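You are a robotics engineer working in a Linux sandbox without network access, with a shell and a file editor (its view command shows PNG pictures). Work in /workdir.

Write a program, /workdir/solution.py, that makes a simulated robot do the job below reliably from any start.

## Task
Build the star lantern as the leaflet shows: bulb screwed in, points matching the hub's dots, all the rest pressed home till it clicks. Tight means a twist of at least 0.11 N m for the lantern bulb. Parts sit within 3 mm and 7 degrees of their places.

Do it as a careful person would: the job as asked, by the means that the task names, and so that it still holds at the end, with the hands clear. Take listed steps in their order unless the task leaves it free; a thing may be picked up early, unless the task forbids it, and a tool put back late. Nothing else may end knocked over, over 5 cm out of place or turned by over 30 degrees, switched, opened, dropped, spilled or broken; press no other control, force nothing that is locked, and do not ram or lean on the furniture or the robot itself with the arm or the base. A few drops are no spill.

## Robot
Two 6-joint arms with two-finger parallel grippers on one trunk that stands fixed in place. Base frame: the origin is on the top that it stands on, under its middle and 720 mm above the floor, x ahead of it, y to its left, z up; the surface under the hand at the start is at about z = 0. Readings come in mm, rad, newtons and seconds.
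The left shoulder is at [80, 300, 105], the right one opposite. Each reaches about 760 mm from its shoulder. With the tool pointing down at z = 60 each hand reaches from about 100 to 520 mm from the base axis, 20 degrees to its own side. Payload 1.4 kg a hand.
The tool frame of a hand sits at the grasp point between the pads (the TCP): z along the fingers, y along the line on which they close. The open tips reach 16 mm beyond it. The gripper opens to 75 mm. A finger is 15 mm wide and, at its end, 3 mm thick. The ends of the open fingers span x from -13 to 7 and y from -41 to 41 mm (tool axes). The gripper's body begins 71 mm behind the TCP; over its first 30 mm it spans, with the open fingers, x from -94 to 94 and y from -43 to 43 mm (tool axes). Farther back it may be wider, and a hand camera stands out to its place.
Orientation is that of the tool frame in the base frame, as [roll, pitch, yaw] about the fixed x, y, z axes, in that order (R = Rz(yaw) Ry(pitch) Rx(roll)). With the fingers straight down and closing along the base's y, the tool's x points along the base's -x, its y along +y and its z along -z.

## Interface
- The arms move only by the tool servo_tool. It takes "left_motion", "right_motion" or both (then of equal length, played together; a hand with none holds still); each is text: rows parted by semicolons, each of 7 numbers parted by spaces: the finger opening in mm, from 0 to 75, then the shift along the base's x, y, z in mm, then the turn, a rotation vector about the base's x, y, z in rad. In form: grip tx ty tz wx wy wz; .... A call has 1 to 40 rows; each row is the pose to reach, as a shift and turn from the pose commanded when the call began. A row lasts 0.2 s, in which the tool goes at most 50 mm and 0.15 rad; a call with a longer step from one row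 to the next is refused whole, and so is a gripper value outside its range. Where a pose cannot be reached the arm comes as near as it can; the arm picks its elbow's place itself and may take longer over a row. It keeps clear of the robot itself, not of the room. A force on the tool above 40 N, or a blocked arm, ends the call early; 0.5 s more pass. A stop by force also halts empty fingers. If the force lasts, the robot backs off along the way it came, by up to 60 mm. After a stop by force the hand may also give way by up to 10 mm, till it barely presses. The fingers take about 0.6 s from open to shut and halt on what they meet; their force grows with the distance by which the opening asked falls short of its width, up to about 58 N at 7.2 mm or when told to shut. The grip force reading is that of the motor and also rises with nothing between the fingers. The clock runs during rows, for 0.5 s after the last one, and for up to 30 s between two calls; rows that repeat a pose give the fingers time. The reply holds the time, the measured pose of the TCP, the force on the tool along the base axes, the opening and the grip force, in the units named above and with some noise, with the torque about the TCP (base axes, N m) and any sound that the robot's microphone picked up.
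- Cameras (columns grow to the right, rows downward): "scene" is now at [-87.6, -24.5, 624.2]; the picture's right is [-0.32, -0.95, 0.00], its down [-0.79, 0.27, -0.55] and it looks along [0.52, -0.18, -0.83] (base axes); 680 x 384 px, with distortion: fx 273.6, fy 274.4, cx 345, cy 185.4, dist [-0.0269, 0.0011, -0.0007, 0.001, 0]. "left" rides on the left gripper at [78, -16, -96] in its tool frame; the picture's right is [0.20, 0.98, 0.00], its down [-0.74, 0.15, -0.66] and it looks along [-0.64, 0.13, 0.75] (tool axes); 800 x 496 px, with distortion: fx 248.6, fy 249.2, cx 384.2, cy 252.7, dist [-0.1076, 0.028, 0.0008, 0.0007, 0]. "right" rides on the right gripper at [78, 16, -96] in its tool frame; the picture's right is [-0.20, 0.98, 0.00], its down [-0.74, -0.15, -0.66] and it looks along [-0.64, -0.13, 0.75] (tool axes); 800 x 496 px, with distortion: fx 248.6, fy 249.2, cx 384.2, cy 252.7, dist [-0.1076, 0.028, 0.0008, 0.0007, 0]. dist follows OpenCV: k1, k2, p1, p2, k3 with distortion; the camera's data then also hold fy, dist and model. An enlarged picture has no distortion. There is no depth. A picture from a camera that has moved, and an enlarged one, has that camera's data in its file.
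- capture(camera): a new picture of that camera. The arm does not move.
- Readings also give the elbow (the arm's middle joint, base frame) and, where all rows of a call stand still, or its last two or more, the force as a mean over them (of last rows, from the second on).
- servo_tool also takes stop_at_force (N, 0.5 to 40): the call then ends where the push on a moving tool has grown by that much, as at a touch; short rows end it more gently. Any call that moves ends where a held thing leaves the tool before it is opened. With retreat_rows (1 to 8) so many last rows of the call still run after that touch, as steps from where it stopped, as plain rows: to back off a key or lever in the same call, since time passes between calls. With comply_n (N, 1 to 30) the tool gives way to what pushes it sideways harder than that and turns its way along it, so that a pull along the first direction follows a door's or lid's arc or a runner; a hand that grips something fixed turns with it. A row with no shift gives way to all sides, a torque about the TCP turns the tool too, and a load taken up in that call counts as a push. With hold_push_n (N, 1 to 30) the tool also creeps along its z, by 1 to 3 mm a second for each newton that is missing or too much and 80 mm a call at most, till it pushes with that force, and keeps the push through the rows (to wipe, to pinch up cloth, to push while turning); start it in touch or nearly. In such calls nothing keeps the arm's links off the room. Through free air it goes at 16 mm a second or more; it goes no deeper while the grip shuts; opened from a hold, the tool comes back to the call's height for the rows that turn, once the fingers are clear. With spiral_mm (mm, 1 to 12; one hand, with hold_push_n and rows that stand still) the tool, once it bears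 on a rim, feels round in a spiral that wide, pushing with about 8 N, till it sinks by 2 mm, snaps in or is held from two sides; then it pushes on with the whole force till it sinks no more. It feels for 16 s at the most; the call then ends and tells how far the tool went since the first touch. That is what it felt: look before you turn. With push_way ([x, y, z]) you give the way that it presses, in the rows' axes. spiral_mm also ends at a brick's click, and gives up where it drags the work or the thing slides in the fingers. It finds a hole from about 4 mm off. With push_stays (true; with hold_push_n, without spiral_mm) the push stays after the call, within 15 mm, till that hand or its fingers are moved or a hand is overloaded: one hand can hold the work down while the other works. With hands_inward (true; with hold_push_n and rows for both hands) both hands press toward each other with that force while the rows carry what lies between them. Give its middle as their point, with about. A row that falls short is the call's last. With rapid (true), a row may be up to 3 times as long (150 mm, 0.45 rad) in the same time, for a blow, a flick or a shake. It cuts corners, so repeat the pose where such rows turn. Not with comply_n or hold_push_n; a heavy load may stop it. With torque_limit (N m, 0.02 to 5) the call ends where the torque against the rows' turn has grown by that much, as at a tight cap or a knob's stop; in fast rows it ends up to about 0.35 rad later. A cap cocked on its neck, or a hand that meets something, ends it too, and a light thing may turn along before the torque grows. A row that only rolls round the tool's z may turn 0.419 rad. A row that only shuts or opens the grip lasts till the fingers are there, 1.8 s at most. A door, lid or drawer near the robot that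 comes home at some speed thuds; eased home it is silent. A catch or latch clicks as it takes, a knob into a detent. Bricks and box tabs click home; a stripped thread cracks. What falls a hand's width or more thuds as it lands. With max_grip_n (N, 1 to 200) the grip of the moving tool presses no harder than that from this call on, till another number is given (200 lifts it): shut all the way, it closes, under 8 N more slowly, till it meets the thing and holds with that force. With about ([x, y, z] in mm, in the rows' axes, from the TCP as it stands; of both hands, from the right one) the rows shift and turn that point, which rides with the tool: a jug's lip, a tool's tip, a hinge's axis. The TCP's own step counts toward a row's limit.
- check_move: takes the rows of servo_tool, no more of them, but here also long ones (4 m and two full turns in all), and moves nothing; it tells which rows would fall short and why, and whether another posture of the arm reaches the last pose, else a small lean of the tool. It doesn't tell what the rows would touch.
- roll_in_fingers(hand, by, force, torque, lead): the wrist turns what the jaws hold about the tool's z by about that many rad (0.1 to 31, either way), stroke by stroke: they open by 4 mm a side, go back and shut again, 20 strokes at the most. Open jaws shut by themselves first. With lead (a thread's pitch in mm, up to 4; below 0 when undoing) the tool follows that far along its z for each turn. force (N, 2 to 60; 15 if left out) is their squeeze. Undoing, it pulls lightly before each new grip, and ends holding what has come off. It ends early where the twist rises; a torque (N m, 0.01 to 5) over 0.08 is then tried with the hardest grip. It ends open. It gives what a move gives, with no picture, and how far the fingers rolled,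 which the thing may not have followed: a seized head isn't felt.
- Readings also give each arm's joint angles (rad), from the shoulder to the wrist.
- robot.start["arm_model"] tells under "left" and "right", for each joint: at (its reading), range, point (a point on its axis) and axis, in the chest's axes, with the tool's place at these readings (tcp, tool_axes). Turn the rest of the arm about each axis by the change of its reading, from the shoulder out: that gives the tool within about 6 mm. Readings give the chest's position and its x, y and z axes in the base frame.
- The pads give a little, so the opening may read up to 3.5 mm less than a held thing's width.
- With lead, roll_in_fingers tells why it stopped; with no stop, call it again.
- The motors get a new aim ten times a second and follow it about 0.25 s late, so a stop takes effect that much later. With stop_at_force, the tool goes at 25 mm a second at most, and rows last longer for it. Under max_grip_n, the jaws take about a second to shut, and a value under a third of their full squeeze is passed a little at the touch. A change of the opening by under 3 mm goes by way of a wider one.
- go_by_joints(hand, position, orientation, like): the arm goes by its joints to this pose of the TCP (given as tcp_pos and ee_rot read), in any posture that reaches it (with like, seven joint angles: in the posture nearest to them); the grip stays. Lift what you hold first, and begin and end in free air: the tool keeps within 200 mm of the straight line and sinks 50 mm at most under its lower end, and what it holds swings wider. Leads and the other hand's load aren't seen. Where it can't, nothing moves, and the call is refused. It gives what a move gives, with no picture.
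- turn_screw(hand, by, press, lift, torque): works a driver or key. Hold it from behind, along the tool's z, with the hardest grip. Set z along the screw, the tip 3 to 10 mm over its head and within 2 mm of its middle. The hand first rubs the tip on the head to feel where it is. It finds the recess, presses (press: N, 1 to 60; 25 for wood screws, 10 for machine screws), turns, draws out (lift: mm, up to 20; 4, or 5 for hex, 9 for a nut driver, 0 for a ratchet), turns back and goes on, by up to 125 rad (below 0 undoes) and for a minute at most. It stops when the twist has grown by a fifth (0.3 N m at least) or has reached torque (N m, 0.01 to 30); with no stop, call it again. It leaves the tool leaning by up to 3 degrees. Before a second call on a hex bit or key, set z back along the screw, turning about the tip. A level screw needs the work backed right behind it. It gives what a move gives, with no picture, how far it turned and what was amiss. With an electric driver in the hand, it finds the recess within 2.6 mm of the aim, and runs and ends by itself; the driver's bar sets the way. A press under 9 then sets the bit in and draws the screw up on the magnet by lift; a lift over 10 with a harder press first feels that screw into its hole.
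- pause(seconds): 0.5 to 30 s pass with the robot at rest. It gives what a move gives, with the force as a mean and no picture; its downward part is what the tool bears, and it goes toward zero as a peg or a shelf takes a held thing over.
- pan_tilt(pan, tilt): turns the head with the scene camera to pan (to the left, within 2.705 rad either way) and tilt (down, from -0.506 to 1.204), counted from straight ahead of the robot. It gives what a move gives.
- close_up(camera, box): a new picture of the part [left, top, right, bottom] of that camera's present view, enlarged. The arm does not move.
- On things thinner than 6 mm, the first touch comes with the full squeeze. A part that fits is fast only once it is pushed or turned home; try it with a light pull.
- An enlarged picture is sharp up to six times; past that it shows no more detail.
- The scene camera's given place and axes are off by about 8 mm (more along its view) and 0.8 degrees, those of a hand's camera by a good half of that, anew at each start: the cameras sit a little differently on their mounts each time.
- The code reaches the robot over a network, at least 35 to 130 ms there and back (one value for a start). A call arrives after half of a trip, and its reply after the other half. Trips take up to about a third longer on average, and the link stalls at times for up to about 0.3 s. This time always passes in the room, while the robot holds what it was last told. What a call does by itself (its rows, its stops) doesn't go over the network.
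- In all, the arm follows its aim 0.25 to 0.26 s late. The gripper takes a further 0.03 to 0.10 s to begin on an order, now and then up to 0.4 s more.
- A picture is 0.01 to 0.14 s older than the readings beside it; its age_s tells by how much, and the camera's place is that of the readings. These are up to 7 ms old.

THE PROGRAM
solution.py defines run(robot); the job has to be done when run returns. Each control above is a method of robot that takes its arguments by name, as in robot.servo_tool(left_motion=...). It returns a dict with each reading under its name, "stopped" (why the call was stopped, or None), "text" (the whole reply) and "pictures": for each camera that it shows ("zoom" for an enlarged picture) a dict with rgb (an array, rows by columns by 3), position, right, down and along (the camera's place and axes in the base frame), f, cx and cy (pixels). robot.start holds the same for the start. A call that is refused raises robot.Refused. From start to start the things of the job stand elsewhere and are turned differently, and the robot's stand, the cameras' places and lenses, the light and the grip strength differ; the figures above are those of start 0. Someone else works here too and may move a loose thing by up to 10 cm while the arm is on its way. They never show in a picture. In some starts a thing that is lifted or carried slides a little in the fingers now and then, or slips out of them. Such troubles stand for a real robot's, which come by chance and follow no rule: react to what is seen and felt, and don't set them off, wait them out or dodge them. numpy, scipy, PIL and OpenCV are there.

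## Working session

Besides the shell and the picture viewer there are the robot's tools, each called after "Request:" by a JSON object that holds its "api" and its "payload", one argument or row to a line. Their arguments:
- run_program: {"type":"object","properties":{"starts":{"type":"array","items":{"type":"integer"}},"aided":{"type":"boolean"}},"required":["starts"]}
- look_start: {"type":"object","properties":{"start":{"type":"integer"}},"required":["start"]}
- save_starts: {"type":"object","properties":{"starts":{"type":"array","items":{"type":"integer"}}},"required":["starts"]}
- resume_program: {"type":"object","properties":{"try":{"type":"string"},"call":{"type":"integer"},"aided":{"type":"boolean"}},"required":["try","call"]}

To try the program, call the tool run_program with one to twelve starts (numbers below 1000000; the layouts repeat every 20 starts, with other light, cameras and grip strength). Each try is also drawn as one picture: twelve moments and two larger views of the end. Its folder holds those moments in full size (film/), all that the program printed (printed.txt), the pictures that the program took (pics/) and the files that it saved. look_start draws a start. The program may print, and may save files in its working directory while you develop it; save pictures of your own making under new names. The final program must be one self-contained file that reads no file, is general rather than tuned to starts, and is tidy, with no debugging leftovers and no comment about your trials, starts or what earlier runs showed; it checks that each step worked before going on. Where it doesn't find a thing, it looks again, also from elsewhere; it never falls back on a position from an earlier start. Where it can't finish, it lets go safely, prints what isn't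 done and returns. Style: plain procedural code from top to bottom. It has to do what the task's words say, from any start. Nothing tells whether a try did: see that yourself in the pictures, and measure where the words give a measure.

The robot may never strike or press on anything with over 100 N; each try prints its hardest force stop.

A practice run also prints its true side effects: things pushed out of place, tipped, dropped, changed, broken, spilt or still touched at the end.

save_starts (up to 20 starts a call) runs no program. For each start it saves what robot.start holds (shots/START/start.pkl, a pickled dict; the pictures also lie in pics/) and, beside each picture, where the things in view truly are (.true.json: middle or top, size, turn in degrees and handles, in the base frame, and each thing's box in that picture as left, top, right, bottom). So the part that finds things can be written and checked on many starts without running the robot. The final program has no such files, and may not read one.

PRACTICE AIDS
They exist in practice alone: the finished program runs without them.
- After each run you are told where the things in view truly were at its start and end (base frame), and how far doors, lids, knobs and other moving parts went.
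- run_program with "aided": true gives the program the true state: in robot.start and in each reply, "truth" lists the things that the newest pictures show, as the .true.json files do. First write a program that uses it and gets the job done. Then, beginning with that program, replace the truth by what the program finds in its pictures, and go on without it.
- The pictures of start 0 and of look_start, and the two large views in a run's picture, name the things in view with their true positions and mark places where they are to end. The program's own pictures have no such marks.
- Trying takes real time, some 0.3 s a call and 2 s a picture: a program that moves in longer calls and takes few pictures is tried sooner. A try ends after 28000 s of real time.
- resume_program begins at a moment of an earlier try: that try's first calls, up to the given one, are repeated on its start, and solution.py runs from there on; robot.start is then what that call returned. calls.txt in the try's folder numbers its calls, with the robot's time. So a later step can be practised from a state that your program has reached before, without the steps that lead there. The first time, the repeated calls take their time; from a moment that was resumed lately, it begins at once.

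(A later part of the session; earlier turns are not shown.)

```bash
cd /workdir; cat dev/c_vis.py
```

```text
from a_geo import *
# ---------------------------------------------------------------- pictures

def ramp(v, zero, one):
    return np.clip((v - np.float32(zero)) / np.float32(one - zero), 0, 1)


def colour_maps(rgb):
    """How well each pixel fits each colour of the kit, from 0 to 1."""
    hue, sat, val = cv2.split(cv2.cvtColor(cv2.GaussianBlur(rgb, (0, 0), 0.8), cv2.COLOR_RGB2HSV))
    hue = np.where(hue > 290, hue - 360, hue)
    lit = ramp(val, 10, 25)

    def band(a, b, c, d, pale, full):
        return ramp(hue, a, b) * ramp(hue, d, c) * ramp(sat, pale, full) * lit

    maps = np.ones((10,) + hue.shape, np.float32)
    maps[GOLD] = band(26, 34, 56, 66, 0.58, 0.72)
    maps[RED] = band(-14, -8, 12, 22, 0.45, 0.62)
    maps[GREEN] = band(62, 85, 170, 190, 0.14, 0.28)
    maps[WHITE] = ramp(sat, 0.45, 0.35) * ramp(val, 70, 110) * (1 - band(60, 75, 170, 190, 0.12, 0.22))
    maps[PINK] = band(-50, -38, -14, -8, 0.35, 0.5)
    maps[BLUE] = band(195, 210, 250, 270, 0.25, 0.45)
    maps[DARK] = ramp(val, 110, 60)
    maps[METAL] = ramp(sat, 0.7, 0.45)
    maps[WOOD] = band(12, 22, 38, 46, 0.25, 0.38) * ramp(sat, 0.74, 0.62)
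    return maps


def make_view(picture):
    rgb = picture["rgb"].astype(np.float32)
    log = np.log(cv2.GaussianBlur(rgb, (0, 0), 0.9) + 14)
    grey = log.mean(2, keepdims=True)
    return dict(f=picture["f"], centre=np.array([picture["cx"], picture["cy"]]), rgb=picture["rgb"],
                size=np.array(rgb.shape[1::-1]), tone=2 * log - 1.3 * grey, maps=colour_maps(rgb))


def pixels(view, points):
    """Pixels of points that are given in the camera's frame."""
    return view["centre"] + view["f"] * points[..., :2] / np.maximum(points[..., 2:], 5)


def facing(points, quads):
    corners = points[quads]
    normals = unit(np.cross(corners[:, 2] - corners[:, 0], corners[:, 3] - corners[:, 1]))
    return normals, np.einsum("ij,ij->i", normals, corners.mean(1)) < -1e-6


def hidden(spots, points, quads, margin):
    """Which spots lie behind one of the quads (all in the camera's frame)."""
    quads = quads[facing(points, quads)[1] & (points[quads, 2].min(1) > 5)]
    if not len(quads) or not len(spots):
        return np.zeros(len(spots), bool)
    flat, aim = points[:, :2] / np.maximum(points[:, 2:], 5), spots[:, :2] / spots[:, 2:]
    low, high = flat[quads].min(1), flat[quads].max(1)
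    i, j = np.nonzero((aim[:, None, 0] >= low[:, 0]) & (aim[:, None, 0] <= high[:, 0]) &
                      (aim[:, None, 1] >= low[:, 1]) & (aim[:, None, 1] <= high[:, 1]))
    covered = np.zeros(len(spots), bool)
    for corners in ([0, 1, 2], [0, 2, 3]):
        tri = quads[j][:, corners]
        d = flat[tri] - aim[i, None]
        e = np.roll(d, -1, 1)
        w = np.roll(d[..., 0] * e[..., 1] - d[..., 1] * e[..., 0], -1, 1)
        total = w.sum(1)
        inside = (w <= 0).all(1) & (total < -1e-12)
        depth = total[inside] / (w[inside] / points[tri[inside], 2]).sum(1)
        covered[i[inside][depth < spots[i[inside], 2] - margin]] = True
    return covered


def outline(view, mesh, T, covers=(), count=420):
    """Spots on the visible edges of a mesh at T (camera frame), with their normals in the picture and the colours
    to be expected on either side."""
    points = apply(T, mesh["points"])
    normals, front = facing(points, mesh["quads"])
    a, b, left, right = mesh["edges"].T
    colour = mesh["colour"]
    bent = np.einsum("ij,ij->i", normals[left], normals[right]) < 0.87
    rim = front[left] != front[right]
    sight = -unit(points[a])
    open_ = np.minimum(np.einsum("ij,ij->i", normals[left], sight), np.einsum("ij,ij->i", normals[right], sight)) > 0.1
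    crease = open_ & mesh["crease"] & (bent | (colour[left] != colour[right]))
    real = np.abs(normals).sum(1) > 0.5
    used = np.flatnonzero((rim | crease) & real[left] & real[right] & (np.minimum(points[a, 2], points[b, 2]) > 10))
    span = pixels(view, points[b[used]]) - pixels(view, points[a[used]])
    ends = np.cumsum(np.linalg.norm(span, axis=1))
    marks = np.arange(1.0, ends[-1], max(3.0, ends[-1] / (1.5 * count))) if len(used) else np.zeros(0)
    k = np.searchsorted(ends, marks)
    edge, part = used[k], 1 - (ends[k] - marks) / np.linalg.norm(span[k], axis=1)
    spots = points[a[edge]] * (1 - part[:, None]) + points[b[edge]] * part[:, None]
    normal = unit(span[k]) @ [[0, -1], [1, 0]]
    inner, outer = np.where(front[left[edge]], colour[left[edge]], ANY), np.where(front[right[edge]], colour[right[edge]], ANY)
    flip = ~front[left[edge]]
    inner, outer, normal[flip] = np.where(flip, outer, inner), np.where(flip, ANY, outer), -normal[flip]
    place = pixels(view, spots)
    keep = ((place > 3) & (place < view["size"] - 4)).all(1)
    aside = np.c_[normal, np.zeros(len(spots))] * spots[:, 2:] / view["f"]
    keep[keep] = ~hidden((spots - aside * rim[edge, None])[keep], points, mesh["quads"], 0.6)
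    for other, U in covers:
        for side in (-4, 4):
            keep[keep] = ~hidden((spots + side * aside)[keep], apply(U, other["points"]), other["quads"], 0.0)
    return dict(spots=apply(inv(T), spots[keep]), normal=normal[keep], inner=inner[keep], outer=outer[keep],
                edge=edge[keep], part=part[keep], share=keep.mean() if len(keep) else 0.0)


def read_at(image, places):
    places = places.astype(np.float32)
    return cv2.remap(image, places[..., 0], places[..., 1], cv2.INTER_LINEAR, borderMode=cv2.BORDER_REPLICATE)


def edge_candidates(view, line, T, reach):
    """Along each spot's normal: where the picture has edges, and how well their colours fit."""
    place, normal = pixels(view, apply(T, line["spots"])), line["normal"]
    steps = np.arange(-reach - 3, reach + 4)
    path = place[:, None] + steps[None, :, None] * normal[:, None]
    side = (normal @ [[0, 1], [-1, 0]])[:, None] * 1.5
    tone = (read_at(view["tone"], path) + read_at(view["tone"], path + side) + read_at(view["tone"], path - side)) / 3
    slope = np.linalg.norm(tone[:, 2:] - tone[:, :-2], axis=2)
    before, here, after = slope[:, 1:-3], slope[:, 2:-2], slope[:, 3:-1]
    offset = steps[3:-3] + np.clip(0.5 * (before - after) / np.minimum(before - 2 * here + after, -1e-6), -0.5, 0.5)
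    fit = np.ones(here.shape, np.float32)
    for colour in np.unique(np.r_[line["inner"], line["outer"]]):
        rows = (line["inner"] == colour) | (line["outer"] == colour)
        if colour != ANY:
            seen = read_at(view["maps"][colour], path[rows])
            inside, outside = np.maximum(seen[:, 6:], seen[:, 5:-1]), np.maximum(seen[:, :-6], seen[:, 1:-5])
            is_in, is_out = (line["inner"][rows] == colour)[:, None], (line["outer"][rows] == colour)[:, None]
            fit[rows] *= np.where(is_in, 0.08 + 0.92 * inside, 1) * np.where(is_out, 0.08 + 0.92 * outside, 1)
            if colour not in (DARK, METAL):
                fit[rows] *= np.where(is_in & ~is_out, 1 - 0.5 * seen[:, :-6], 1)
    worth = np.where((here > before) & (here >= after), ramp(here, 0.012, 0.09) * (0.7 + 0.3 * ramp(here, 0.1, 0.4)), 0)
    return place, offset, worth * fit


def pick_edges(offset, worth, now, width):
    score = worth * np.exp(-0.5 * ((offset - now[:, None]) / width) ** 2)
    rows, best = np.arange(len(now)), score.argmax(1)
    return offset[rows, best] - now, score[rows, best]


def fit_pose(view, mesh, T, stiff=None, reaches=(14, 7, 4), covers=(), prior=None):
    """Moves T (camera frame) till the mesh's edges lie on the picture's. stiff is the information matrix that ties
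    it to the prior, for a shift and turn in the prior's axes. Gives the pose, the share of edges found and the
    information matrix of the picture alone."""
    prior = T if prior is None else prior
    stiff = spread(30, 20) if stiff is None else stiff
    quality, known = 0.0, np.zeros((6, 6))
    for reach in reaches:
        line = outline(view, mesh, T, covers)
        if len(line["spots"]) < 12:
            return T, 0.0, np.zeros((6, 6))
        place, offset, worth = edge_candidates(view, line, T, reach)
        for width in np.geomspace(0.7 * reach, max(1.0, 0.22 * reach), 5):
            points = apply(T, line["spots"])
            miss, weight = pick_edges(offset, worth, ((pixels(view, points) - place) * line["normal"]).sum(1), width)
            pull = np.c_[line["normal"], -(line["normal"] * points[:, :2]).sum(1) / points[:, 2]] * view["f"] / points[:, 2:]
            pull = pull @ T[:3, :3]
            J = np.c_[pull, np.cross(line["spots"], pull)]
            weight = weight * min(1.0, 60 / len(weight)) / max(1.0, 0.5 * width) ** 2
            known = J.T @ (J * weight[:, None])
            off = inv(prior) @ T
            step = np.linalg.solve(known + stiff, J.T @ (weight * miss) - stiff @ np.r_[off[:3, 3], turn_of(off)])
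            T = T @ frame(step[:3], step[3:])
        now = ((pixels(view, apply(T, line["spots"])) - place) * line["normal"]).sum(1)
        quality = float(pick_edges(offset, worth, now, 1.6)[1].mean())
    return T, quality, known


def spread(mm, degrees):
    return np.diag(1 / np.r_[np.broadcast_to(mm, 3), np.radians(np.broadcast_to(degrees, 3))] ** 2)


def paint(view, mesh, T, scale, canvas=None):
    """The mesh at T (camera frame) as a picture of colour numbers."""
    if canvas is None:
        canvas = np.zeros(np.round(view["size"][::-1] * scale).astype(int), np.uint8)
    points = apply(T, mesh["points"])
    shown = np.flatnonzero(facing(points, mesh["quads"])[1] & (points[mesh["quads"], 2].min(1) > 5))
    corners = np.round(((pixels(view, points) + 0.5) * scale - 0.5) * 8).astype(np.int32)[mesh["quads"]]
    for i in shown[np.argsort(-points[mesh["quads"][shown], 2].mean(1))]:
        cv2.fillConvexPoly(canvas, corners[i], int(mesh["colour"][i]), shift=3)
    return canvas
```

```bash
cd /workdir; cat dev/d_arm.py
```

```text
from b_kit import *
from c_vis import *
# ---------------------------------------------------------------- the arms

HANDS = ("left", "right")
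MIRROR = {"left": -1, "right": 1}
LOWEST = np.array([-2.0, -1.0, 0.55, -1.535, 0.3, -2.059])
HIGHEST = np.array([2.0, 2.059, 3.0, 1.535, 2.84, 2.059])
UPPER_ARM, FOREARM, WRIST_LINK, ELBOW_BEND = 264.0, 252.24, 74.1, 0.2402
WRIST_TO_TOOL = np.array([44.0, 0.0, 166.2])
FRICTION_LAG = np.array([4.0, 13.0, 8.0, 8.0, 7.5, 5.0]) * 1e-3
DOWN = np.diag([-1.0, 1.0, -1.0, 1.0])


def shoulder(hand):
    return np.array([60.0, -300.0 * MIRROR[hand], 105.1])


def tool_at(hand, q):
    pitch = q[1] + q[2] + q[3]
    bends = np.array([q[1], q[1] + q[2] - ELBOW_BEND, pitch])
    links = np.array([UPPER_ARM, FOREARM, WRIST_LINK])
    q = np.degrees(q)
    return (shift(*shoulder(hand)) @ spin("z", q[0]) @ shift(20 + links @ np.sin(bends), 0, links @ np.cos(bends)) @
            spin("y", math.degrees(pitch)) @ spin("x", MIRROR[hand] * (q[4] - 90)) @ spin("z", MIRROR[hand] * q[5]) @
            shift(*WRIST_TO_TOOL))


def joints_for(hand, T):
    """The joint angles that put the tool at T, or None beyond the arm's length."""
    x, y, z = T[:3, 3] - T[:3, :3] @ WRIST_TO_TOOL - shoulder(hand)
    swing = math.atan2(y, x)
    M = spin("z", -math.degrees(swing)) @ T
    pitch = math.atan2(M[0, 2], M[2, 2]) % (2 * math.pi)
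    out, up = math.hypot(x, y) - 20 - WRIST_LINK * math.sin(pitch), z - WRIST_LINK * math.cos(pitch)
    cosine = (out * out + up * up - UPPER_ARM ** 2 - FOREARM ** 2) / (2 * UPPER_ARM * FOREARM)
    if abs(cosine) > 1:
        return None
    elbow = math.acos(cosine)
    lift = math.atan2(out, up) - math.atan2(FOREARM * math.sin(elbow), UPPER_ARM + FOREARM * math.cos(elbow))
    return np.array([swing, lift, elbow + ELBOW_BEND, pitch - lift - elbow - ELBOW_BEND,
                     math.pi / 2 - MIRROR[hand] * math.asin(np.clip(M[1, 2], -1, 1)), MIRROR[hand] * math.atan2(M[1, 0], M[1, 1])])


def joint_room(q):
    return -1.0 if q is None else float(min((q - LOWEST).min(), (HIGHEST - q).min()))


def jacobian(hand, q, point):
    """How a point that rides with the tool (tool's frame) shifts, and the tool turns, per rad of each joint."""
    T = tool_at(hand, q)
    columns = []
    for step in np.eye(6) * 1e-5:
        U = tool_at(hand, q + step)
        W = U[:3, :3] @ T[:3, :3].T
        columns.append(np.r_[apply(U, point) - apply(T, point), W[2, 1], W[0, 2], W[1, 0]] / 1e-5)
    return np.array(columns).T


# ---------------------------------------------------------------- calibration
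# One vector holds what differs from the readings: for each arm its joints' offsets, their sag under weight and its
# camera's seat; the scene camera's seat; and the hub's x, y and yaw. Every sight of the hub refines it.

OFFSET = {"left": slice(0, 6), "right": slice(16, 22)}
SAG = {"left": slice(6, 10), "right": slice(22, 26)}
SEAT = {"left": slice(10, 16), "right": slice(26, 32), "scene": slice(32, 38)}
HUB_PLACE = slice(38, 41)


def first_doubts():
    arm = np.r_[np.radians([1.5, 2, 2, 3, 3, 3]), np.radians([1, 1, 1.5, 1.5]), 5, 5, 6, np.radians([0.5] * 3)]
    return np.diag(np.r_[arm, arm, 6, 6, 10, np.radians([0.7] * 3), 30, 30, 0.1] ** 2)


def joint_errors(hand, q, cal):
    forearm = math.sin(q[1] + q[2] - ELBOW_BEND)
    pitch = math.sin(q[1] + q[2] + q[3])
    levers = np.array([math.sin(q[1]) + 0.7 * forearm + 0.3 * pitch, forearm + 0.4 * pitch, pitch, math.cos(q[4])])
    return cal[OFFSET[hand]] + np.r_[0, cal[SAG[hand]] * levers * [1, 1, 1, -1], 0]


def true_tool(hand, q, cal):
    return tool_at(hand, q + joint_errors(hand, q, cal))


def true_joints(hand, T, cal):
    """The readings at which the tool truly is at T."""
    q = joints_for(hand, T)
    return None if q is None else q - joint_errors(hand, q - cal[OFFSET[hand]], cal)


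def hub_pose(cal):
    x, y, yaw = cal[HUB_PLACE]
    return shift(x, y, BOARD_TOP) @ spin("z", math.degrees(yaw))


def camera_pose(view, cal):
    seat = frame(cal[SEAT[view["camera"]]][:3], cal[SEAT[view["camera"]]][3:])
    if view["camera"] == "scene":
        return view["given"] @ seat
    return true_tool(view["camera"], view["joints"], cal) @ view["mount"] @ seat


def learn(job, view, expected, seen, known, play):
    """Refines the calibration by a pose that was seen in a view. expected gives that pose for a calibration, known is
    the picture's information, and play tells whether the joints' backlash lies in between."""
    def miss(cal):
        off = inv(seen) @ expected(cal)
        return np.r_[off[:3, 3], turn_of(off)]

    cal = job["cal"]
    for _ in range(2):
        here = miss(cal)
        J = np.array([(miss(cal + step) - here) / 1e-5 for step in np.eye(len(cal)) * 1e-5]).T
        noise = np.linalg.inv(known + spread(50, 30)) + np.linalg.inv(spread(0.3, 0.1))
        if play:
            noise += J[:, OFFSET[view["camera"]]] @ J[:, OFFSET[view["camera"]]].T * 0.003 ** 2
        gain = job["doubts"] @ J.T @ np.linalg.inv(J @ job["doubts"] @ J.T + noise)
        cal = job["cal"] - gain @ (here + J @ (job["cal"] - cal))
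    job["cal"], job["doubts"] = cal, job["doubts"] - gain @ J @ job["doubts"]
    view["pose"] = camera_pose(view, cal)


def learn_from_hub(job, view, seen, known):
    learn(job, view, lambda cal: inv(camera_pose(view, cal)) @ hub_pose(cal), seen, known, view["camera"] != "scene")


# ---------------------------------------------------------------- moving

def read_pose(reading, hand):
    T = shift(*reading[hand + "_tcp_pos"])
    T[:3, :3] = Rotation.from_euler("xyz", reading[hand + "_ee_rot"]).as_matrix()
    return T


def joints(job, hand):
    return joints_for(hand, read_pose(job["reading"], hand))


def tool(job, hand):
    return true_tool(hand, joints(job, hand), job["cal"])


def gap(job, hand):
    return job["reading"][hand + "_finger_gap"]


def take_reading(job, reading):
    job["reading"] = reading
    job["clicks"] += "click" in reading["text"].split("head pan")[0].lower().replace("clicks", "click")
    dbg_reading(job, reading)
    return reading


def play_rows(job, hand, aims, grip=None, **options):
    """Commands a row of joint aims. The commanded pose is kept as its lead over the readings."""
    arm = job[hand]
    grips = np.broadcast_to(np.clip(arm["grip"] if grip is None else grip, 0, 75), len(aims))
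    before = joints(job, hand)
    origin = tool_at(hand, before + arm["lead"])
    rows = []
    for aim, opening in zip(aims, grips):
        T = tool_at(hand, aim)
        rows.append(" ".join("%.4f" % v for v in (opening, *(T[:3, 3] - origin[:3, 3]), *turn_of(T @ inv(origin)))))
    reading = take_reading(job, job["robot"].servo_tool(**{hand + "_motion": ";".join(rows)}, **options))
    arm["grip"] = float(grips[-1])
    arm["lead"] = np.zeros(6) if reading["stopped"] else aims[-1] - joints(job, hand)
    return reading


def glide(job, hand, path, grip=None, mm=45.0, rad=0.13, ease=True, **options):
    """Moves through free air along a path of joint angles, each joint led by what its friction holds it back."""
    arm = job[hand]
    start = joints(job, hand)
    fine = np.vstack([np.linspace(a, b, 2 + int(np.abs(b - a).max() / 0.02))[1:] for a, b in zip([start, *path], path)])
    leads, lead, last = [], arm["lead"], start
    for q in fine:
        lead = np.where(np.abs(q - last) > 2e-4 + 0.04 * np.abs(q - last).max(), np.sign(q - last) * FRICTION_LAG, lead)
        leads.append(lead)
        last = q
    aims = np.vstack([start + arm["lead"], fine + leads])
    poses = np.array([tool_at(hand, q) for q in aims])
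    turns = np.arccos(np.clip((np.einsum("ijk,ijk->i", poses[1:, :3, :3], poses[:-1, :3, :3]) - 1) / 2, -1, 1))
    clock = np.r_[0, np.cumsum(np.maximum(np.linalg.norm(np.diff(poses[:, :3, 3], axis=0), axis=1) / mm, turns / rad) + 1e-9)]
    ticks = np.linspace(0, clock[-1], 1 + math.ceil(clock[-1]))[1:]
    if ease and clock[-1] > 0.5:
        ticks = np.r_[ticks[:-1], clock[-1] - 0.25 * ticks[0], clock[-1]]
    rows = np.array([np.interp(ticks, clock, aims[:, j]) for j in range(6)]).T
    for piece in np.array_split(rows, math.ceil(len(rows) * max(rad / 2.8, 1 / 40))):
        if play_rows(job, hand, piece, grip, **options)["stopped"]:
            return False
    went = joints(job, hand) - start
    trust = np.where(np.abs(went) > 0.06, 0.6, 0.2 * (np.abs(went) > 0.003))
    arm["lead"] = np.clip(arm["lead"] + trust * (leads[-1] - arm["lead"]), -2.5 * FRICTION_LAG, 2.5 * FRICTION_LAG)
    return True


def line_to(job, hand, T):
    """Joint angles along the straight way from the tool's true pose to T; None if the arm can't follow it."""
    now = tool(job, hand)
    way, turn = T[:3, 3] - now[:3, 3], turn_of(T @ inv(now))
    path = [true_joints(hand, shift(*way * k) @ turned(now, turn * k, now[:3, 3]), job["cal"])
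            for k in np.linspace(0, 1, 2 + int(norm(way) / 15 + norm(turn) / 0.1))[1:]]
    return None if any(q is None for q in path) else [np.clip(q, LOWEST + 0.02, HIGHEST - 0.02) for q in path]


def set_grip(job, hand, opening, rows=1, **options):
    return play_rows(job, hand, [joints(job, hand) + job[hand]["lead"]] * rows, opening, **options)


# ---------------------------------------------------------------- looking

def given_pose(picture):
    pose = np.eye(4)
    pose[:3] = np.c_[picture["right"], picture["down"], picture["along"], picture["position"]]
    return frame(pose[:3, 3], turn_of(pose))


def camera_now(job, camera):
    """A view without a picture: where the camera is at present."""
    view = dict(camera=camera, given=job["scene_pose"])
    if camera != "scene":
        view.update(joints=joints(job, camera), mount=job[camera]["mount"])
    view["pose"] = camera_pose(view, job["cal"])
    return view


def enlarge(job, camera, low, high):
    """A view of this box of the camera's picture, at most six times enlarged."""
    size = np.array(job["robot"].start["pictures"][camera]["rgb"].shape[1::-1])
    low, high = np.maximum(low, 0), np.minimum(high, size)
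    if (high - low < 8).any():
        return None
    half = np.maximum(high - low, size / 6) / 2
    middle = np.clip((low + high) / 2, half, size - half)
    box = [int(v) for v in (*np.ceil(middle - half), *np.floor(middle + half))]
    picture = job["robot"].close_up(camera=camera, box=box)["pictures"]["zoom"]
    if camera == "scene":
        job["scene_pose"] = given_pose(picture)
    view = dict(camera_now(job, camera), **make_view(picture))
    dbg_view(job, view, picture)
    return view


def look(job, camera, points, margin):
    """An enlarged view that holds the points (base frame) with a margin in mm; None if they are out of sight."""
    lens = job["robot"].start["pictures"][camera]
    local = apply(inv(camera_now(job, camera)["pose"]), np.reshape(points, (-1, 3)))
    local = local[local[:, 2] > 15]
    if not len(local):
        return None
    flat = local[:, :2] / local[:, 2:]
    flat = np.vstack([flat + s * margin / local[:, 2:] for s in (-1, 1)])
    r2 = np.minimum((flat ** 2).sum(1, keepdims=True), 3)
    place = flat * (1 + lens["dist"][0] * r2 + lens["dist"][1] * r2 ** 2) * lens["f"] + [lens["cx"], lens["cy"]]
    return enlarge(job, camera, place.min(0), place.max(0))


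def scene_view(job, place, width):
    """Turns the head to a place and takes a view that is about so many mm wide there."""
    lens = job["robot"].start["pictures"]["scene"]
    x, y, z = sight = np.asarray(place, float) - [lens["position"][0], 0, lens["position"][2]]
    take_reading(job, job["robot"].pan_tilt(pan=math.atan2(y, x), tilt=min(1.2, math.atan2(-z, math.hypot(x, y)))))
    half = np.array([0.5, 0.283]) * lens["f"] * width / norm(sight)
    return enlarge(job, "scene", [lens["cx"], lens["cy"]] - half, [lens["cx"], lens["cy"]] + half)
```

```bash
cd /workdir; cat dev/e_find.py dev/h_main.py
```

```text
from d_arm import *
# ---------------------------------------------------------------- finding things

KEY_COLOUR = {"hub": WHITE, "dome": WHITE, "ring": GOLD, "red point": RED, "green point": GREEN, "yellow point": GOLD,
              "tassel": PINK, "loop": GOLD, "battery": BLUE, "bulb": WHITE}
BLOB_SIZE = {"hub": 36, "dome": 26, "ring": 32, "red point": 17, "green point": 17, "yellow point": 17, "tassel": 9,
             "loop": 8, "battery": 5, "bulb": 7}
WAYS = {kind: ways_to_lie(kind) for kind in MESH}


def middle_of(kind, pose):
    return apply(pose, MIDDLE[kind])


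def ground_at(job, place):
    local = apply(inv(hub_pose(job["cal"])), place)
    return BOARD_TOP * (((abs(local[..., 0] - 2) < 160) & (abs(local[..., 1]) < 380)) | (not job["hub_found"]))


def height_over_ground(job, kind, pose):
    points = apply(pose, MESH[kind]["points"])
    return float((points[:, 2] - ground_at(job, points)).min()) - on_stand(job, kind, middle_of(kind, pose))


def on_stand(job, kind, place):
    return 16.0 * (kind == "loop" and norm(apply(inv(hub_pose(job["cal"])), place)[:2] - [-107, -330]) < 30)


def placed_meshes(job, but=None):
    """Meshes and poses (base frame) of the hub and of the known parts that no hand holds."""
    things = [(MESH[part["kind"]], pose_of(job, part)) for part in job["parts"] if part is not but and part["state"] != "held"]
    return things + [(HUB, hub_pose(job["cal"]))] * job["hub_found"]


def pose_of(job, part):
    """A loose part's pose is kept in the base frame, a held one's in the tool's and a mounted one's in the hub's."""
    if part["state"] == "held":
        return tool(job, part["hand"]) @ part["pose"]
    return hub_pose(job["cal"]) @ part["pose"] if part["state"] == "mounted" else part["pose"]


def finger_cover(job, view):
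    if view["camera"] == "scene":
        return []
    return [(finger_mesh(gap(job, view["camera"])), tool(job, view["camera"]))]


def refit(view, mesh, pose, mm, degrees, covers=(), reaches=(14, 7, 4), axes=np.eye(4), about=(0, 0, 0)):
    """Fits a mesh near a pose (base frame). mm and degrees tell how far its point `about` may be off along the axes."""
    to_camera = inv(view["pose"])
    R = axes[:3, :3].T @ pose[:3, :3]
    A = np.block([[R, R @ np.cross(np.eye(3), about).T], [np.zeros((3, 3)), R]])
    T, quality, known = fit_pose(view, mesh, to_camera @ pose, A.T @ spread(mm, degrees) @ A, reaches,
                                 [(other, to_camera @ U) for other, U in covers])
    dbg_fit(view, mesh, T, covers, quality)
    return view["pose"] @ T, quality, known


def match(view, kind, poses, reach, covers=(), level=True):
    """Slides the part's coloured outline, in each of the poses, over the picture by up to reach mm.
    Gives scores and poses, the best first. With level the poses keep their height, else their distance."""
    local = apply(inv(view["pose"]), middle_of(kind, poses[0]))
    if local[2] < 20:
        return []
    step, half = RADIUS[kind] / 26, 34
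    pad = math.ceil(reach / step)
    aim = frame(turn=turn_between([0, 0, 1], local))
    f = norm(local) / step
    small, wide = [dict(f=f, centre=np.full(2, n - 0.5), size=np.full(2, 2 * n)) for n in (half, half + pad)]
    grid = np.arange(2 * (half + pad)) - (half + pad - 0.5)
    path = pixels(view, apply(aim, np.stack([*np.meshgrid(grid, grid), np.full((len(grid),) * 2, f)], -1))).astype(np.float32)
    to_camera = inv(view["pose"] @ aim)
    seen = ((path >= 0) & (path < view["size"])).all(-1)
    for other, U in covers:
        seen &= paint(wide, other, to_camera @ U, 1) == 0
    mesh = MESH[kind]
    if "point" in kind:
        mesh = dict(mesh, colour=np.full(len(mesh["colour"]), KEY_COLOUR[kind]))
    maps = {colour: np.where(seen, read_at(view["maps"][colour], path), np.float32(0.3))
            for colour in np.unique(mesh["colour"]) if colour not in (DARK, METAL)}
    results = []
    for pose in poses:
        labels = paint(small, mesh, to_camera @ pose, 1)
        rim = (cv2.dilate(labels, np.ones((7, 7), np.uint8)) > 0) & (labels == 0)
        areas = {colour: max(1, np.count_nonzero(labels == colour)) for colour in maps}
        total = sum(area ** 0.7 for area in areas.values())
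        score = sum(cv2.matchTemplate(maps[colour], ((labels == colour) / area - rim / max(1, rim.sum())).astype(np.float32),
                                      cv2.TM_CCORR) * area ** 0.7 / total for colour, area in areas.items())
        row, column = np.unravel_index(score.argmax(), score.shape)
        middle, eye = middle_of(kind, pose), view["pose"][:3, 3]
        ray = apply(inv(to_camera), apply(to_camera, middle) + np.array([column - pad, row - pad, 0]) * step) - eye
        if level and ray[2] < -1:
            ray *= (middle[2] - eye[2]) / ray[2]
        results.append((float(score.max()), shift(*(eye + ray - middle)) @ pose))
    return sorted(results, key=lambda result: -result[0])


def laid_at(job, kind, place):
    return [shift(place[0], place[1], ground_at(job, place) + on_stand(job, kind, place)) @ way for way in WAYS[kind]]


def fit_resting(job, view, kind, pose, covers, reaches=(14, 7, 4), lateral=8.0):
    standing = kind in ("bulb", "battery") and pose[2, 2] > 0.9
    tilt = 1.0 if standing or kind == "hub" else 25.0 if kind == "tassel" else 8.0
    pose, quality, known = refit(view, MESH[kind], pose, (lateral, lateral, 2), (tilt, tilt, 2 if standing else 20), covers, reaches,
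                                 about=MIDDLE[kind])
    ray = middle_of(kind, pose) - view["pose"][:3, 3]
    drop = np.clip(height_over_ground(job, kind, pose), -30, 30) * (1.0 if view["camera"] == "scene" else 0.5)
    return shift(*ray * drop / max(-ray[2], 0.3 * norm(ray))) @ pose, quality, known


def recognise(job, view, kind, place, reach, but=None):
    """Looks for a part that lies anyhow within reach of a place. Gives how sure that is, and the pose."""
    covers = finger_cover(job, view)
    best = 0.0, None
    expected = [but["pose"]] if but and norm(middle_of(kind, but["pose"]) - place) < 1 else []
    guesses = match(view, kind, expected + laid_at(job, kind, place), reach, covers)
    if guesses and abs(ground_at(job, middle_of(kind, guesses[0][1])) - ground_at(job, place)) > 1:
        guesses = match(view, kind, laid_at(job, kind, middle_of(kind, guesses[0][1])), 15, covers)
    pixel = view["f"] / norm(np.asarray(place) - view["pose"][:3, 3])
    reaches = [int(np.clip(pixel * RADIUS[kind] * share, least, 30)) for share, least in ((0.2, 6), (0.1, 5), (0.03, 4))]
    near = [(mesh, U) for mesh, U in placed_meshes(job, but) if 25 < norm(U[:3, 3] - place) < 120]
    for score, pose in guesses[:5 if kind in ("tassel", "hub") else 2]:
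        if score > max(0.3, guesses[0][0] - 0.15):
            pose, quality, _ = fit_resting(job, view, kind, pose, covers + near, reaches)
            if quality > best[0] and norm(middle_of(kind, pose) - middle_of(kind, guesses[0][1])) < 25:
                best = quality, pose
    if best[1] is None:
        return best
    score = match(view, kind, [best[1]], 1, covers)
    dbg_note("recognise", kind, "score %.2f %.2f quality %.2f" % (guesses[0][0], score[0][0], best[0]), middle_of(kind, best[1]).round(1))
    return math.sqrt(best[0] * max(0.0, score[0][0])), best[1]


def likely_places(job, view, kind, but=None):
    """Where the picture has unexplained patches of the part's colour and size."""
    spacing = max(2.0, BLOB_SIZE[kind] / 4)
    xs, ys = np.meshgrid(np.arange(-40, 780, spacing), np.arange(-800, 800, spacing), indexing="ij")
    grid = np.stack([xs, ys, np.full(xs.shape, 6 + MIDDLE[kind][2])], -1)
    local = apply(inv(view["pose"]), grid)
    taken = np.zeros(view["size"][::-1], np.uint8)
    for mesh, U in placed_meshes(job, but) + finger_cover(job, view):
        paint(view, mesh, inv(view["pose"]) @ U, 1, taken)
    colour = view["maps"][KEY_COLOUR[kind]] * (cv2.dilate(taken, np.ones((5, 5), np.uint8)) == 0)
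    path = pixels(view, local)
    inside = ((path >= 0) & (path < view["size"])).all(-1) & (local[..., 2] > 20)
    top = read_at(colour, path) * inside
    near, far = [cv2.GaussianBlur(top, (0, 0), k * BLOB_SIZE[kind] / spacing) for k in (0.7, 1.6)]
    strength = near - far
    peaks = (strength >= cv2.dilate(strength, np.ones((7, 7)))) & (strength > 0.12)
    places = grid[peaks][np.argsort(-strength[peaks])]
    if job["hub_found"]:
        places = [place for place in places if open_ground(apply(inv(hub_pose(job["cal"])), place))]
    return places[:8]


def open_ground(place):
    """Whether a part can lie at this place (hub's frame)."""
    x, y, _ = place
    return x < FAR_WALL and abs(y) < SIDE_WALL and not any(x0 + 8 < x and y0 + 8 < y < y1 - 8 for x0, y0, y1 in (LEAFLET, SHIRT))


def missing(job, kind):
    return sum(step == kind for step, _ in STEPS) - sum(part["kind"] == kind for part in job["parts"])


def find_in(job, view, kind, but=None):
    """Parts of a kind in a view that are not known yet, each checked in an enlarged picture."""
    guesses = [match(view, kind, laid_at(job, kind, place)[::2 if kind == "tassel" else 1], 0.5 * RADIUS[kind] + 5, finger_cover(job, view))
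               for place in likely_places(job, view, kind, but)]
    for score, pose in sorted((guess[0] for guess in guesses if guess), key=lambda guess: -guess[0])[:4]:
        place = middle_of(kind, pose)
        known = [middle_of(part["kind"], pose_of(job, part)) for part in job["parts"] if part is not but and part["kind"] == kind]
        if score < 0.4 or any(norm(other - place) < 0.8 * RADIUS[kind] * (kind != "tassel") + 2 for other in known):
            continue
        close = look(job, view["camera"], place, RADIUS[kind] + 15)
        sure, pose = recognise(job, close, kind, place, 12, but) if close else (0, None)
        if sure > 0.5 and all(norm(other - middle_of(kind, pose)) > 10 for other in known):
            yield pose


def take_stock(job, view):
    for kind in KEY_COLOUR:
        if view and missing(job, kind) > 0:
            for pose in find_in(job, view, kind):
                job["parts"].append(dict(kind=kind, pose=pose, state="loose"))
                if not missing(job, kind):
                    break
from g_skills import *
# ---------------------------------------------------------------- the job

def fit_step(job, kind, seat):
    """Does one step of the leaflet."""
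    for _ in range(8):
        if not any(part["kind"] == kind and part["state"] == "loose" for part in job["parts"]):
            search(job, [kind])
        plans = [(plan(job, part, seat), part) for part in job["parts"] if part["kind"] == kind and part["state"] == "loose"]
        plans = [(way, part) for way, part in plans if way]
        if not plans:
            return False
        way, part = min(plans, key=lambda pair: pair[0]["cost"])
        pick, put = way["pick"], way["put"]
        dbg_note("PLAN", kind, pick["hand"], pick["key"], pick["lean"], "%.1f" % way["cost"], way["mounts"], put["part"][:3, 3].round())
        if not take(job, part, pick):
            continue
        symmetry = put["hold"] @ inv(pick["hold"])
        if way["mounts"]:
            if mount(job, part, put, seat @ symmetry):
                return True
        else:
            put_down(job, part, put, put["part"] @ symmetry)
        if part["state"] == "held":
            return False
    return False


def begin(robot):
    start = robot.start
    job = dict(robot=robot, reading=start, clicks=0, cal=np.zeros(41), doubts=first_doubts(), hub_found=False, parts=[],
               failures=[], scene_pose=given_pose(start["pictures"]["scene"]))
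    for hand in HANDS:
        job[hand] = dict(grip=min(75.0, gap(job, hand)), lead=np.zeros(6), seen=False,
                         mount=inv(read_pose(start, hand)) @ given_pose(start["pictures"][hand]))
    return job


def prepare(job):
    if not find_hub(job):
        return "the hub was not found"
    parking = {hand: choose_parking(job, hand) for hand in HANDS}
    for hand in HANDS:
        travel(job, hand, parking[hand])
    for hand in HANDS:
        job[hand]["parking"] = parking[hand]
    for hand in HANDS:
        if not calibrate(job, hand):
            return "the %s hand's camera did not find the hub" % hand
    search(job, KEY_COLOUR)
    return None


def run(robot):
    job = begin(robot)
    trouble = prepare(job)
    for kind, seat in STEPS if trouble is None else ():
        if not fit_step(job, kind, seat):
            trouble = "the %s and what follows it are not in place" % kind
            break
    for hand in HANDS if job["hub_found"] else ():
        park(job, hand)
    print("Not done: " + trouble if trouble else "The lantern is built.")
```

```bash
cd /workdir; cat dev/f_plan.py
```

```text
from e_find import *
# ---------------------------------------------------------------- grasps

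def finger_back(z):
    return np.interp(z, [-58, -40, -12, 16], [-75, -51, -26.5, -5])


def fan(kind, centre, width, depth, floor, pitches, steepest, axes=np.eye(4), slack=0):
    """Grasps that close on one pair of faces, pitched about the closing line. The tips pass the centre by depth. Those
    pitched by steepest at most may mount the part, and keep above floor. Grasps with the same key hold the part alike;
    slack is a lean that the part follows as the pads close."""
    grasps = []
    for side in (0,) if kind in ROUND else (0, 180):
        for pitch in pitches:
            hold = shift(*centre) @ axes @ spin("z", side) @ spin("y", pitch) @ DOWN @ shift(-1, 0, depth - 16)
            final = abs(pitch) <= steepest
            if final:
                hold = shift(z=max(0.0, floor - apply(hold, [[-5, 0, 16], [7, 0, 16]])[:, 2].min())) @ hold
            x, y, z = apply(inv(hold), MESH[kind]["points"]).T
            if ((abs(y) > width / 2 + 1.2) & (z < 16) & (x < 8) & (x > finger_back(z))).any():
                continue
            for turn in range(0, 360, 15) if kind in ROUND else [0]:
                for lean in {0, slack, -slack}:
                    pose = spin("z", turn) @ hold
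                    leaning = turned(pose, axes[:3, 0] * math.radians(lean), centre)
                    grasps.append(dict(key=(width, side, pitch), hold=pose, tool=leaning, width=width, final=final, lean=lean,
                                       centre=apply(inv(pose), centre)))
    return grasps


GRASPS = {kind: fan(kind, (5.5, 0, 10), 54, 4.5, 5.5, (0, -12, 12, -24, 24, -34, 34), 25, slack=7)
          for kind in ("red point", "yellow point", "green point")}
GRASPS["bulb"] = fan("bulb", (0, 0, 21), 18, 5, 14, (0, -15, 15, -30, 30, -45, 45, -55, 55), 0)
GRASPS["battery"] = fan("battery", (0, 0, 22), 12, 5, 16, (0, -15, 15, -30, 30, -45, 45, -55, 55), 30)
GRASPS["ring"] = fan("ring", (0, 0, 13), 71.2, 6, 6, (0, -15, 15, -30, 30), 30)
GRASPS["dome"] = fan("dome", (0, 0, 51.5), 17.4, 4.5, 47, (0, -15, 15, -30, 30), 30)
GRASPS["loop"] = fan("loop", (0, 0, 5.5), 13.7, 3, 2.5, (0, -15, 15, -30, 30), 30, slack=8)
GRASPS["tassel"] = (fan("tassel", (0, 0, 5.5), 13.7, 3, 2.5, range(-180, 180, 12), 36, slack=12) +
                    fan("tassel", (0, 0, 5), 9.2, 3, 0, range(-180, 180, 12), -1, spin("x", 90), slack=12))

# ---------------------------------------------------------------- room to move

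CELL, CORNER, TALL = 2.0, np.array([-400.0, -1000.0]), 2000.0
FOLDED = np.array([0.0, -0.25, 1.75, 1.35, math.pi / 2, 0.0])


@functools.lru_cache(maxsize=None)
def gripper_points(hand, width, opening, margin):
    """Points on the gripper, grown by a margin, and in the space that its fingers sweep between two openings."""
    def span(a, b, step):
        return np.linspace(a, b, 2 + int((b - a) / step))

    points = []
    for z in (16, 11, 5, -3, -12, -22, -33, -45):
        more = margin + 0.06 * (16 - z)
        thick = np.interp(z, [-58, -40, -12, 16], [27, 16.9, 6.3, 2.2])
        points += [(x, s * y, z) for x in span(finger_back(z) - more, 7 + more, 9) for s in (-1, 1)
                   for y in span(width / 2 + 1, opening / 2 + thick + more, 9)]
    more = margin + 3
    side = opening / 2 + 40 + more
    points += [(x, y, z) for x in span(-105 - more, 7 + more, 20) for y in span(-side, side, 20) for z in (-58 + more, -100)]
    points += [(78 + x, 16 * MIRROR[hand] + y, -96 + z) for x in (-45, -20, 0, 20 + more) for y in (-20 - more, 0, 20 + more)
               for z in (-20, 15 + more)]
    points += [(-44 + 45 * math.cos(a), 45 * math.sin(a), z) for a in np.arange(8) * math.pi / 4 for z in (-130, -200)]
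    return np.array(points)


def height_map(job, hand, but=None):
    """The height of whatever a hand has to keep above, cell by cell."""
    H = hub_pose(job["cal"])
    patches = []
    for mesh, U in placed_meshes(job, but) + [(BOARD, H)]:
        corners = apply(U, mesh["points"])[mesh["quads"]]
        patches += zip(corners[:, :, 2].max(1), corners)

    def block(x0, x1, y0, y1, top, T=H):
        patches.append((top, apply(T, [[x0, y0, 0], [x1, y0, 0], [x1, y1, 0], [x0, y1, 0]])))

    for k in range(20):
        block(LEAFLET[0] + 4.8 * k, FAR_WALL, *LEAFLET[1:], 13.3 * (k + 1))
    for inset, top in ((0, 25), (25, 50), (50, 75)):
        block(SHIRT[0] + inset, FAR_WALL, SHIRT[1] + inset / 2, SHIRT[2] - inset / 2, top)
    block(FAR_WALL, 1500, -1500, 1500, TALL)
    block(-1500, 1500, -1500, -SIDE_WALL, TALL)
    block(-1500, 1500, SIDE_WALL + 100, 1500, TALL)
    block(-400, 62, -55, 55, TALL, np.eye(4))
    for arm in HANDS:
        at = shift(*shoulder(arm))
        block(-36, 36, -101, 101, 6, at)
        patches += [(top, apply(at, [[r * math.cos(a), r * math.sin(a), 0] for a in np.arange(12) * math.pi / 6])) for r, top in ((45, 150),)]
        if arm != hand and "parking" in job[arm]:
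            block(-110, 300, -85, 85, TALL, at @ spin("z", math.degrees(job[arm]["parking"][0])))
    heights = np.zeros((1000, 700), np.float32)
    for top, corners in sorted(patches, key=lambda patch: patch[0]):
        cv2.fillConvexPoly(heights, np.round((corners[:, :2] - CORNER) / CELL * 8).astype(np.int32), float(top), shift=3)
    return heights


def clearance(heights, points):
    column, row = np.clip(np.round((points[:, :2] - CORNER) / CELL).astype(int), 0, [699, 999]).T
    return float((points[:, 2] - heights[row, column]).min())


def off_upper_arm(hand, q, points):
    """The least distance of points from the arm's own upper link."""
    out = np.array([math.cos(q[0]), math.sin(q[0]), 0])
    along = out * math.sin(q[1]) + [0, 0, math.cos(q[1])]
    relative = points - shoulder(hand) - 20 * out
    return float(np.linalg.norm(relative - np.clip(relative @ along, 0, UPPER_ARM)[:, None] * along, axis=1).min())


def rate_pose(job, hand, T, width, heights):
    """How awkward it is to bring the fingers to T round a thing of this width. Gives the cost, the pose (raised
    a little if the tips would touch the ground) and the opening; or None if it can't be done."""
    lean = angle(T[:3, 2], [0, 0, -1])
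    if lean > 75:
        return None
    tips = apply(T, [[x, s * (width / 2 + 5), 16] for x in (-5, 7) for s in (-1, 1)])
    lift = max(0.0, 2.0 - (tips[:, 2] - ground_at(job, tips)).min())
    T = shift(z=lift) @ T
    q = true_joints(hand, T, job["cal"]) if lift < 4 else None
    if joint_room(q) < 0.05:
        return None
    room = min(joint_room(q), joint_room(true_joints(hand, shift(z=35) @ T, job["cal"])) + 0.03)
    for extra, slack, margin in ((0, 8, 5), (1.5, 5, 2.5), (4, 3, 1)) if room > 0.05 else ():
        opening = min(75.0, width + 2 * slack)
        points = apply(T, gripper_points(hand, width, opening, margin))
        if clearance(heights, points) > 0 and off_upper_arm(hand, q, points) > 36:
            failed = sum(6 for arm, U in job["failures"] if arm == hand and norm((U - T)[:3] * [40, 40, 40, 1]) < 25)
            return extra + 4 * max(0.0, 1 - room / 0.3) + 0.5 * lift + lean / 15 + failed, T, opening
    return None


def best_grasps(job, kind, pose, maps, mounting=False):
    """For each hand and way to hold the part at this pose: the cheapest grasp."""
    table = {}
    for hand in HANDS:
        if norm(pose[:2, 3] - shoulder(hand)[:2]) > 720:
            continue
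        for grasp in GRASPS[kind]:
            if (mounting and (grasp["lean"] or not grasp["final"])) or pose[2, :3] @ grasp["tool"][:3, 2] > -0.25:
                continue
            rated = rate_pose(job, hand, pose @ grasp["tool"], grasp["width"], maps[hand])
            if rated:
                choice = dict(grasp, hand=hand, cost=rated[0] + abs(grasp["lean"]) / 6, goal=rated[1], opening=rated[2], part=pose)
                if choice["cost"] < table.get((hand, grasp["key"]), dict(cost=math.inf))["cost"]:
                    table[hand, grasp["key"]] = choice
    return table


def resting_places(job, kind, heights):
    """Poses on free, flat spots where a part may be put down to be taken anew."""
    free = []
    reach = int((min(RADIUS[kind], 45) + 22) / CELL)
    for x in range(130, 540, 25):
        for y in range(-550, 551, 25):
            column, row = ((np.array([x, y]) - CORNER) / CELL).astype(int)
            patch = heights[row - reach:row + reach, column - reach:column + reach]
            if np.ptp(patch) < 1 and patch.max() < 10 and norm(hub_pose(job["cal"])[:2, 3] - [x, y]) > 130:
                free.append((x, y, float(patch.max())))
    spots = []
    for wish in ((300, 0), (200, 0), (400, 0), (300, -130), (300, 130), (380, -300), (380, 300), (480, -150), (480, 150)):
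        left = [spot for spot in free if all(math.dist(spot, other) > 60 for other in spots)]
        spots += [min(left, key=lambda spot: math.dist(spot[:2], wish))] if left else []
    attitudes = [spin("y", 90), spin("y", 8)] if kind == "tassel" else [np.eye(4)]
    return [shift(*spot) @ resting(kind, spin("z", yaw) @ attitude) for spot in spots for attitude in attitudes
            for yaw in ([0] if kind in ROUND else range(0, 360, 30))]


def plan(job, part, seat):
    """The next grasp on a loose part, and where to take the part: to its seat or, if no one grasp serves for both, to a
    resting place on the way. None if there is no way."""
    kind = part["kind"]
    maps = {hand: height_map(job, hand, part) for hand in HANDS}
    picks = best_grasps(job, kind, part["pose"], maps)
    onward = {key: (put["cost"], put, True) for key, put in best_grasps(job, kind, hub_pose(job["cal"]) @ seat, maps, True).items()}

    def cheapest(table):
        return min(((table[key]["cost"] + onward[key][0], key) for key in table if key in onward), default=(math.inf, None))

    if picks and cheapest(picks)[0] > 11:
        tables = [best_grasps(job, kind, pose, maps) for pose in resting_places(job, kind, np.minimum(*maps.values()))]
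        for table in tables * 2:
            rest = cheapest(table)[0] + 7
            for key, put in table.items():
                if not put["lean"] and put["cost"] + rest < onward.get(key, [math.inf])[0]:
                    onward[key] = put["cost"] + rest, put, False
    cost, key = cheapest(picks)
    return key and dict(cost=cost, pick=picks[key], put=onward[key][1], mounts=onward[key][2])


def raised(job, hand, T, height):
    """T lifted by as much of the height as the arm can reach."""
    for lift in np.linspace(height, 0, 8):
        if joint_room(true_joints(hand, shift(z=lift) @ T, job["cal"])) > 0.03:
            break
    return shift(z=lift) @ T


def route(job, hand, goal, heights, load=np.zeros((0, 3))):
    """Joint angles along a free way to the goal (joint angles): straight, or higher up, or by the folded posture."""
    cal, start = job["cal"], joints(job, hand)
    opening = 5.0 * math.ceil(max(gap(job, hand), job[hand]["grip"]) / 5)
    points = np.vstack([gripper_points(hand, opening, opening, 10), load])

    def above(q, height):
        T = true_tool(hand, q, cal)
        top = raised(job, hand, T, max(0.0, height - T[2, 3]))[2, 3] - T[2, 3]
        return [q] + [true_joints(hand, shift(z=z) @ T, cal) for z in np.linspace(0, top, 5)[1:] if top > 1]

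    def worst(path):
        fine = np.vstack([np.linspace(a, b, 2 + int(np.abs(b - a).max() / 0.05)) for a, b in zip(path, path[1:])])
        return min(clearance(heights, apply(true_tool(hand, q, cal), points)) for q in fine)

    ways = []
    for height, fold in ((0, False), (90, False), (115, False), (145, False), (115, True), (145, True)):
        up, down = above(start, height), above(goal, height)[::-1]
        between = [np.r_[q[0], FOLDED[1:5], q[5]] for q in (up[-1], down[0])] * fold
        ways.append((worst([up[-1], *between, down[0]]), up[1:] + between + down))
        if ways[-1][0] > 12:
            break
    room, path = max(ways, key=lambda way: way[0])
    return path if room > -3 else None


def choose_parking(job, hand):
    """The folded posture, swung as far outward as the room allows."""
    heights = height_map(job, hand)
    for swing in np.arange(1.2, -0.5, -0.1):
        q = FOLDED + [-MIRROR[hand] * swing, 0, 0, 0, 0, 0]
        if clearance(heights, apply(tool_at(hand, q), gripper_points(hand, 75, 75, 35))) > 0:
            break
    return q
```

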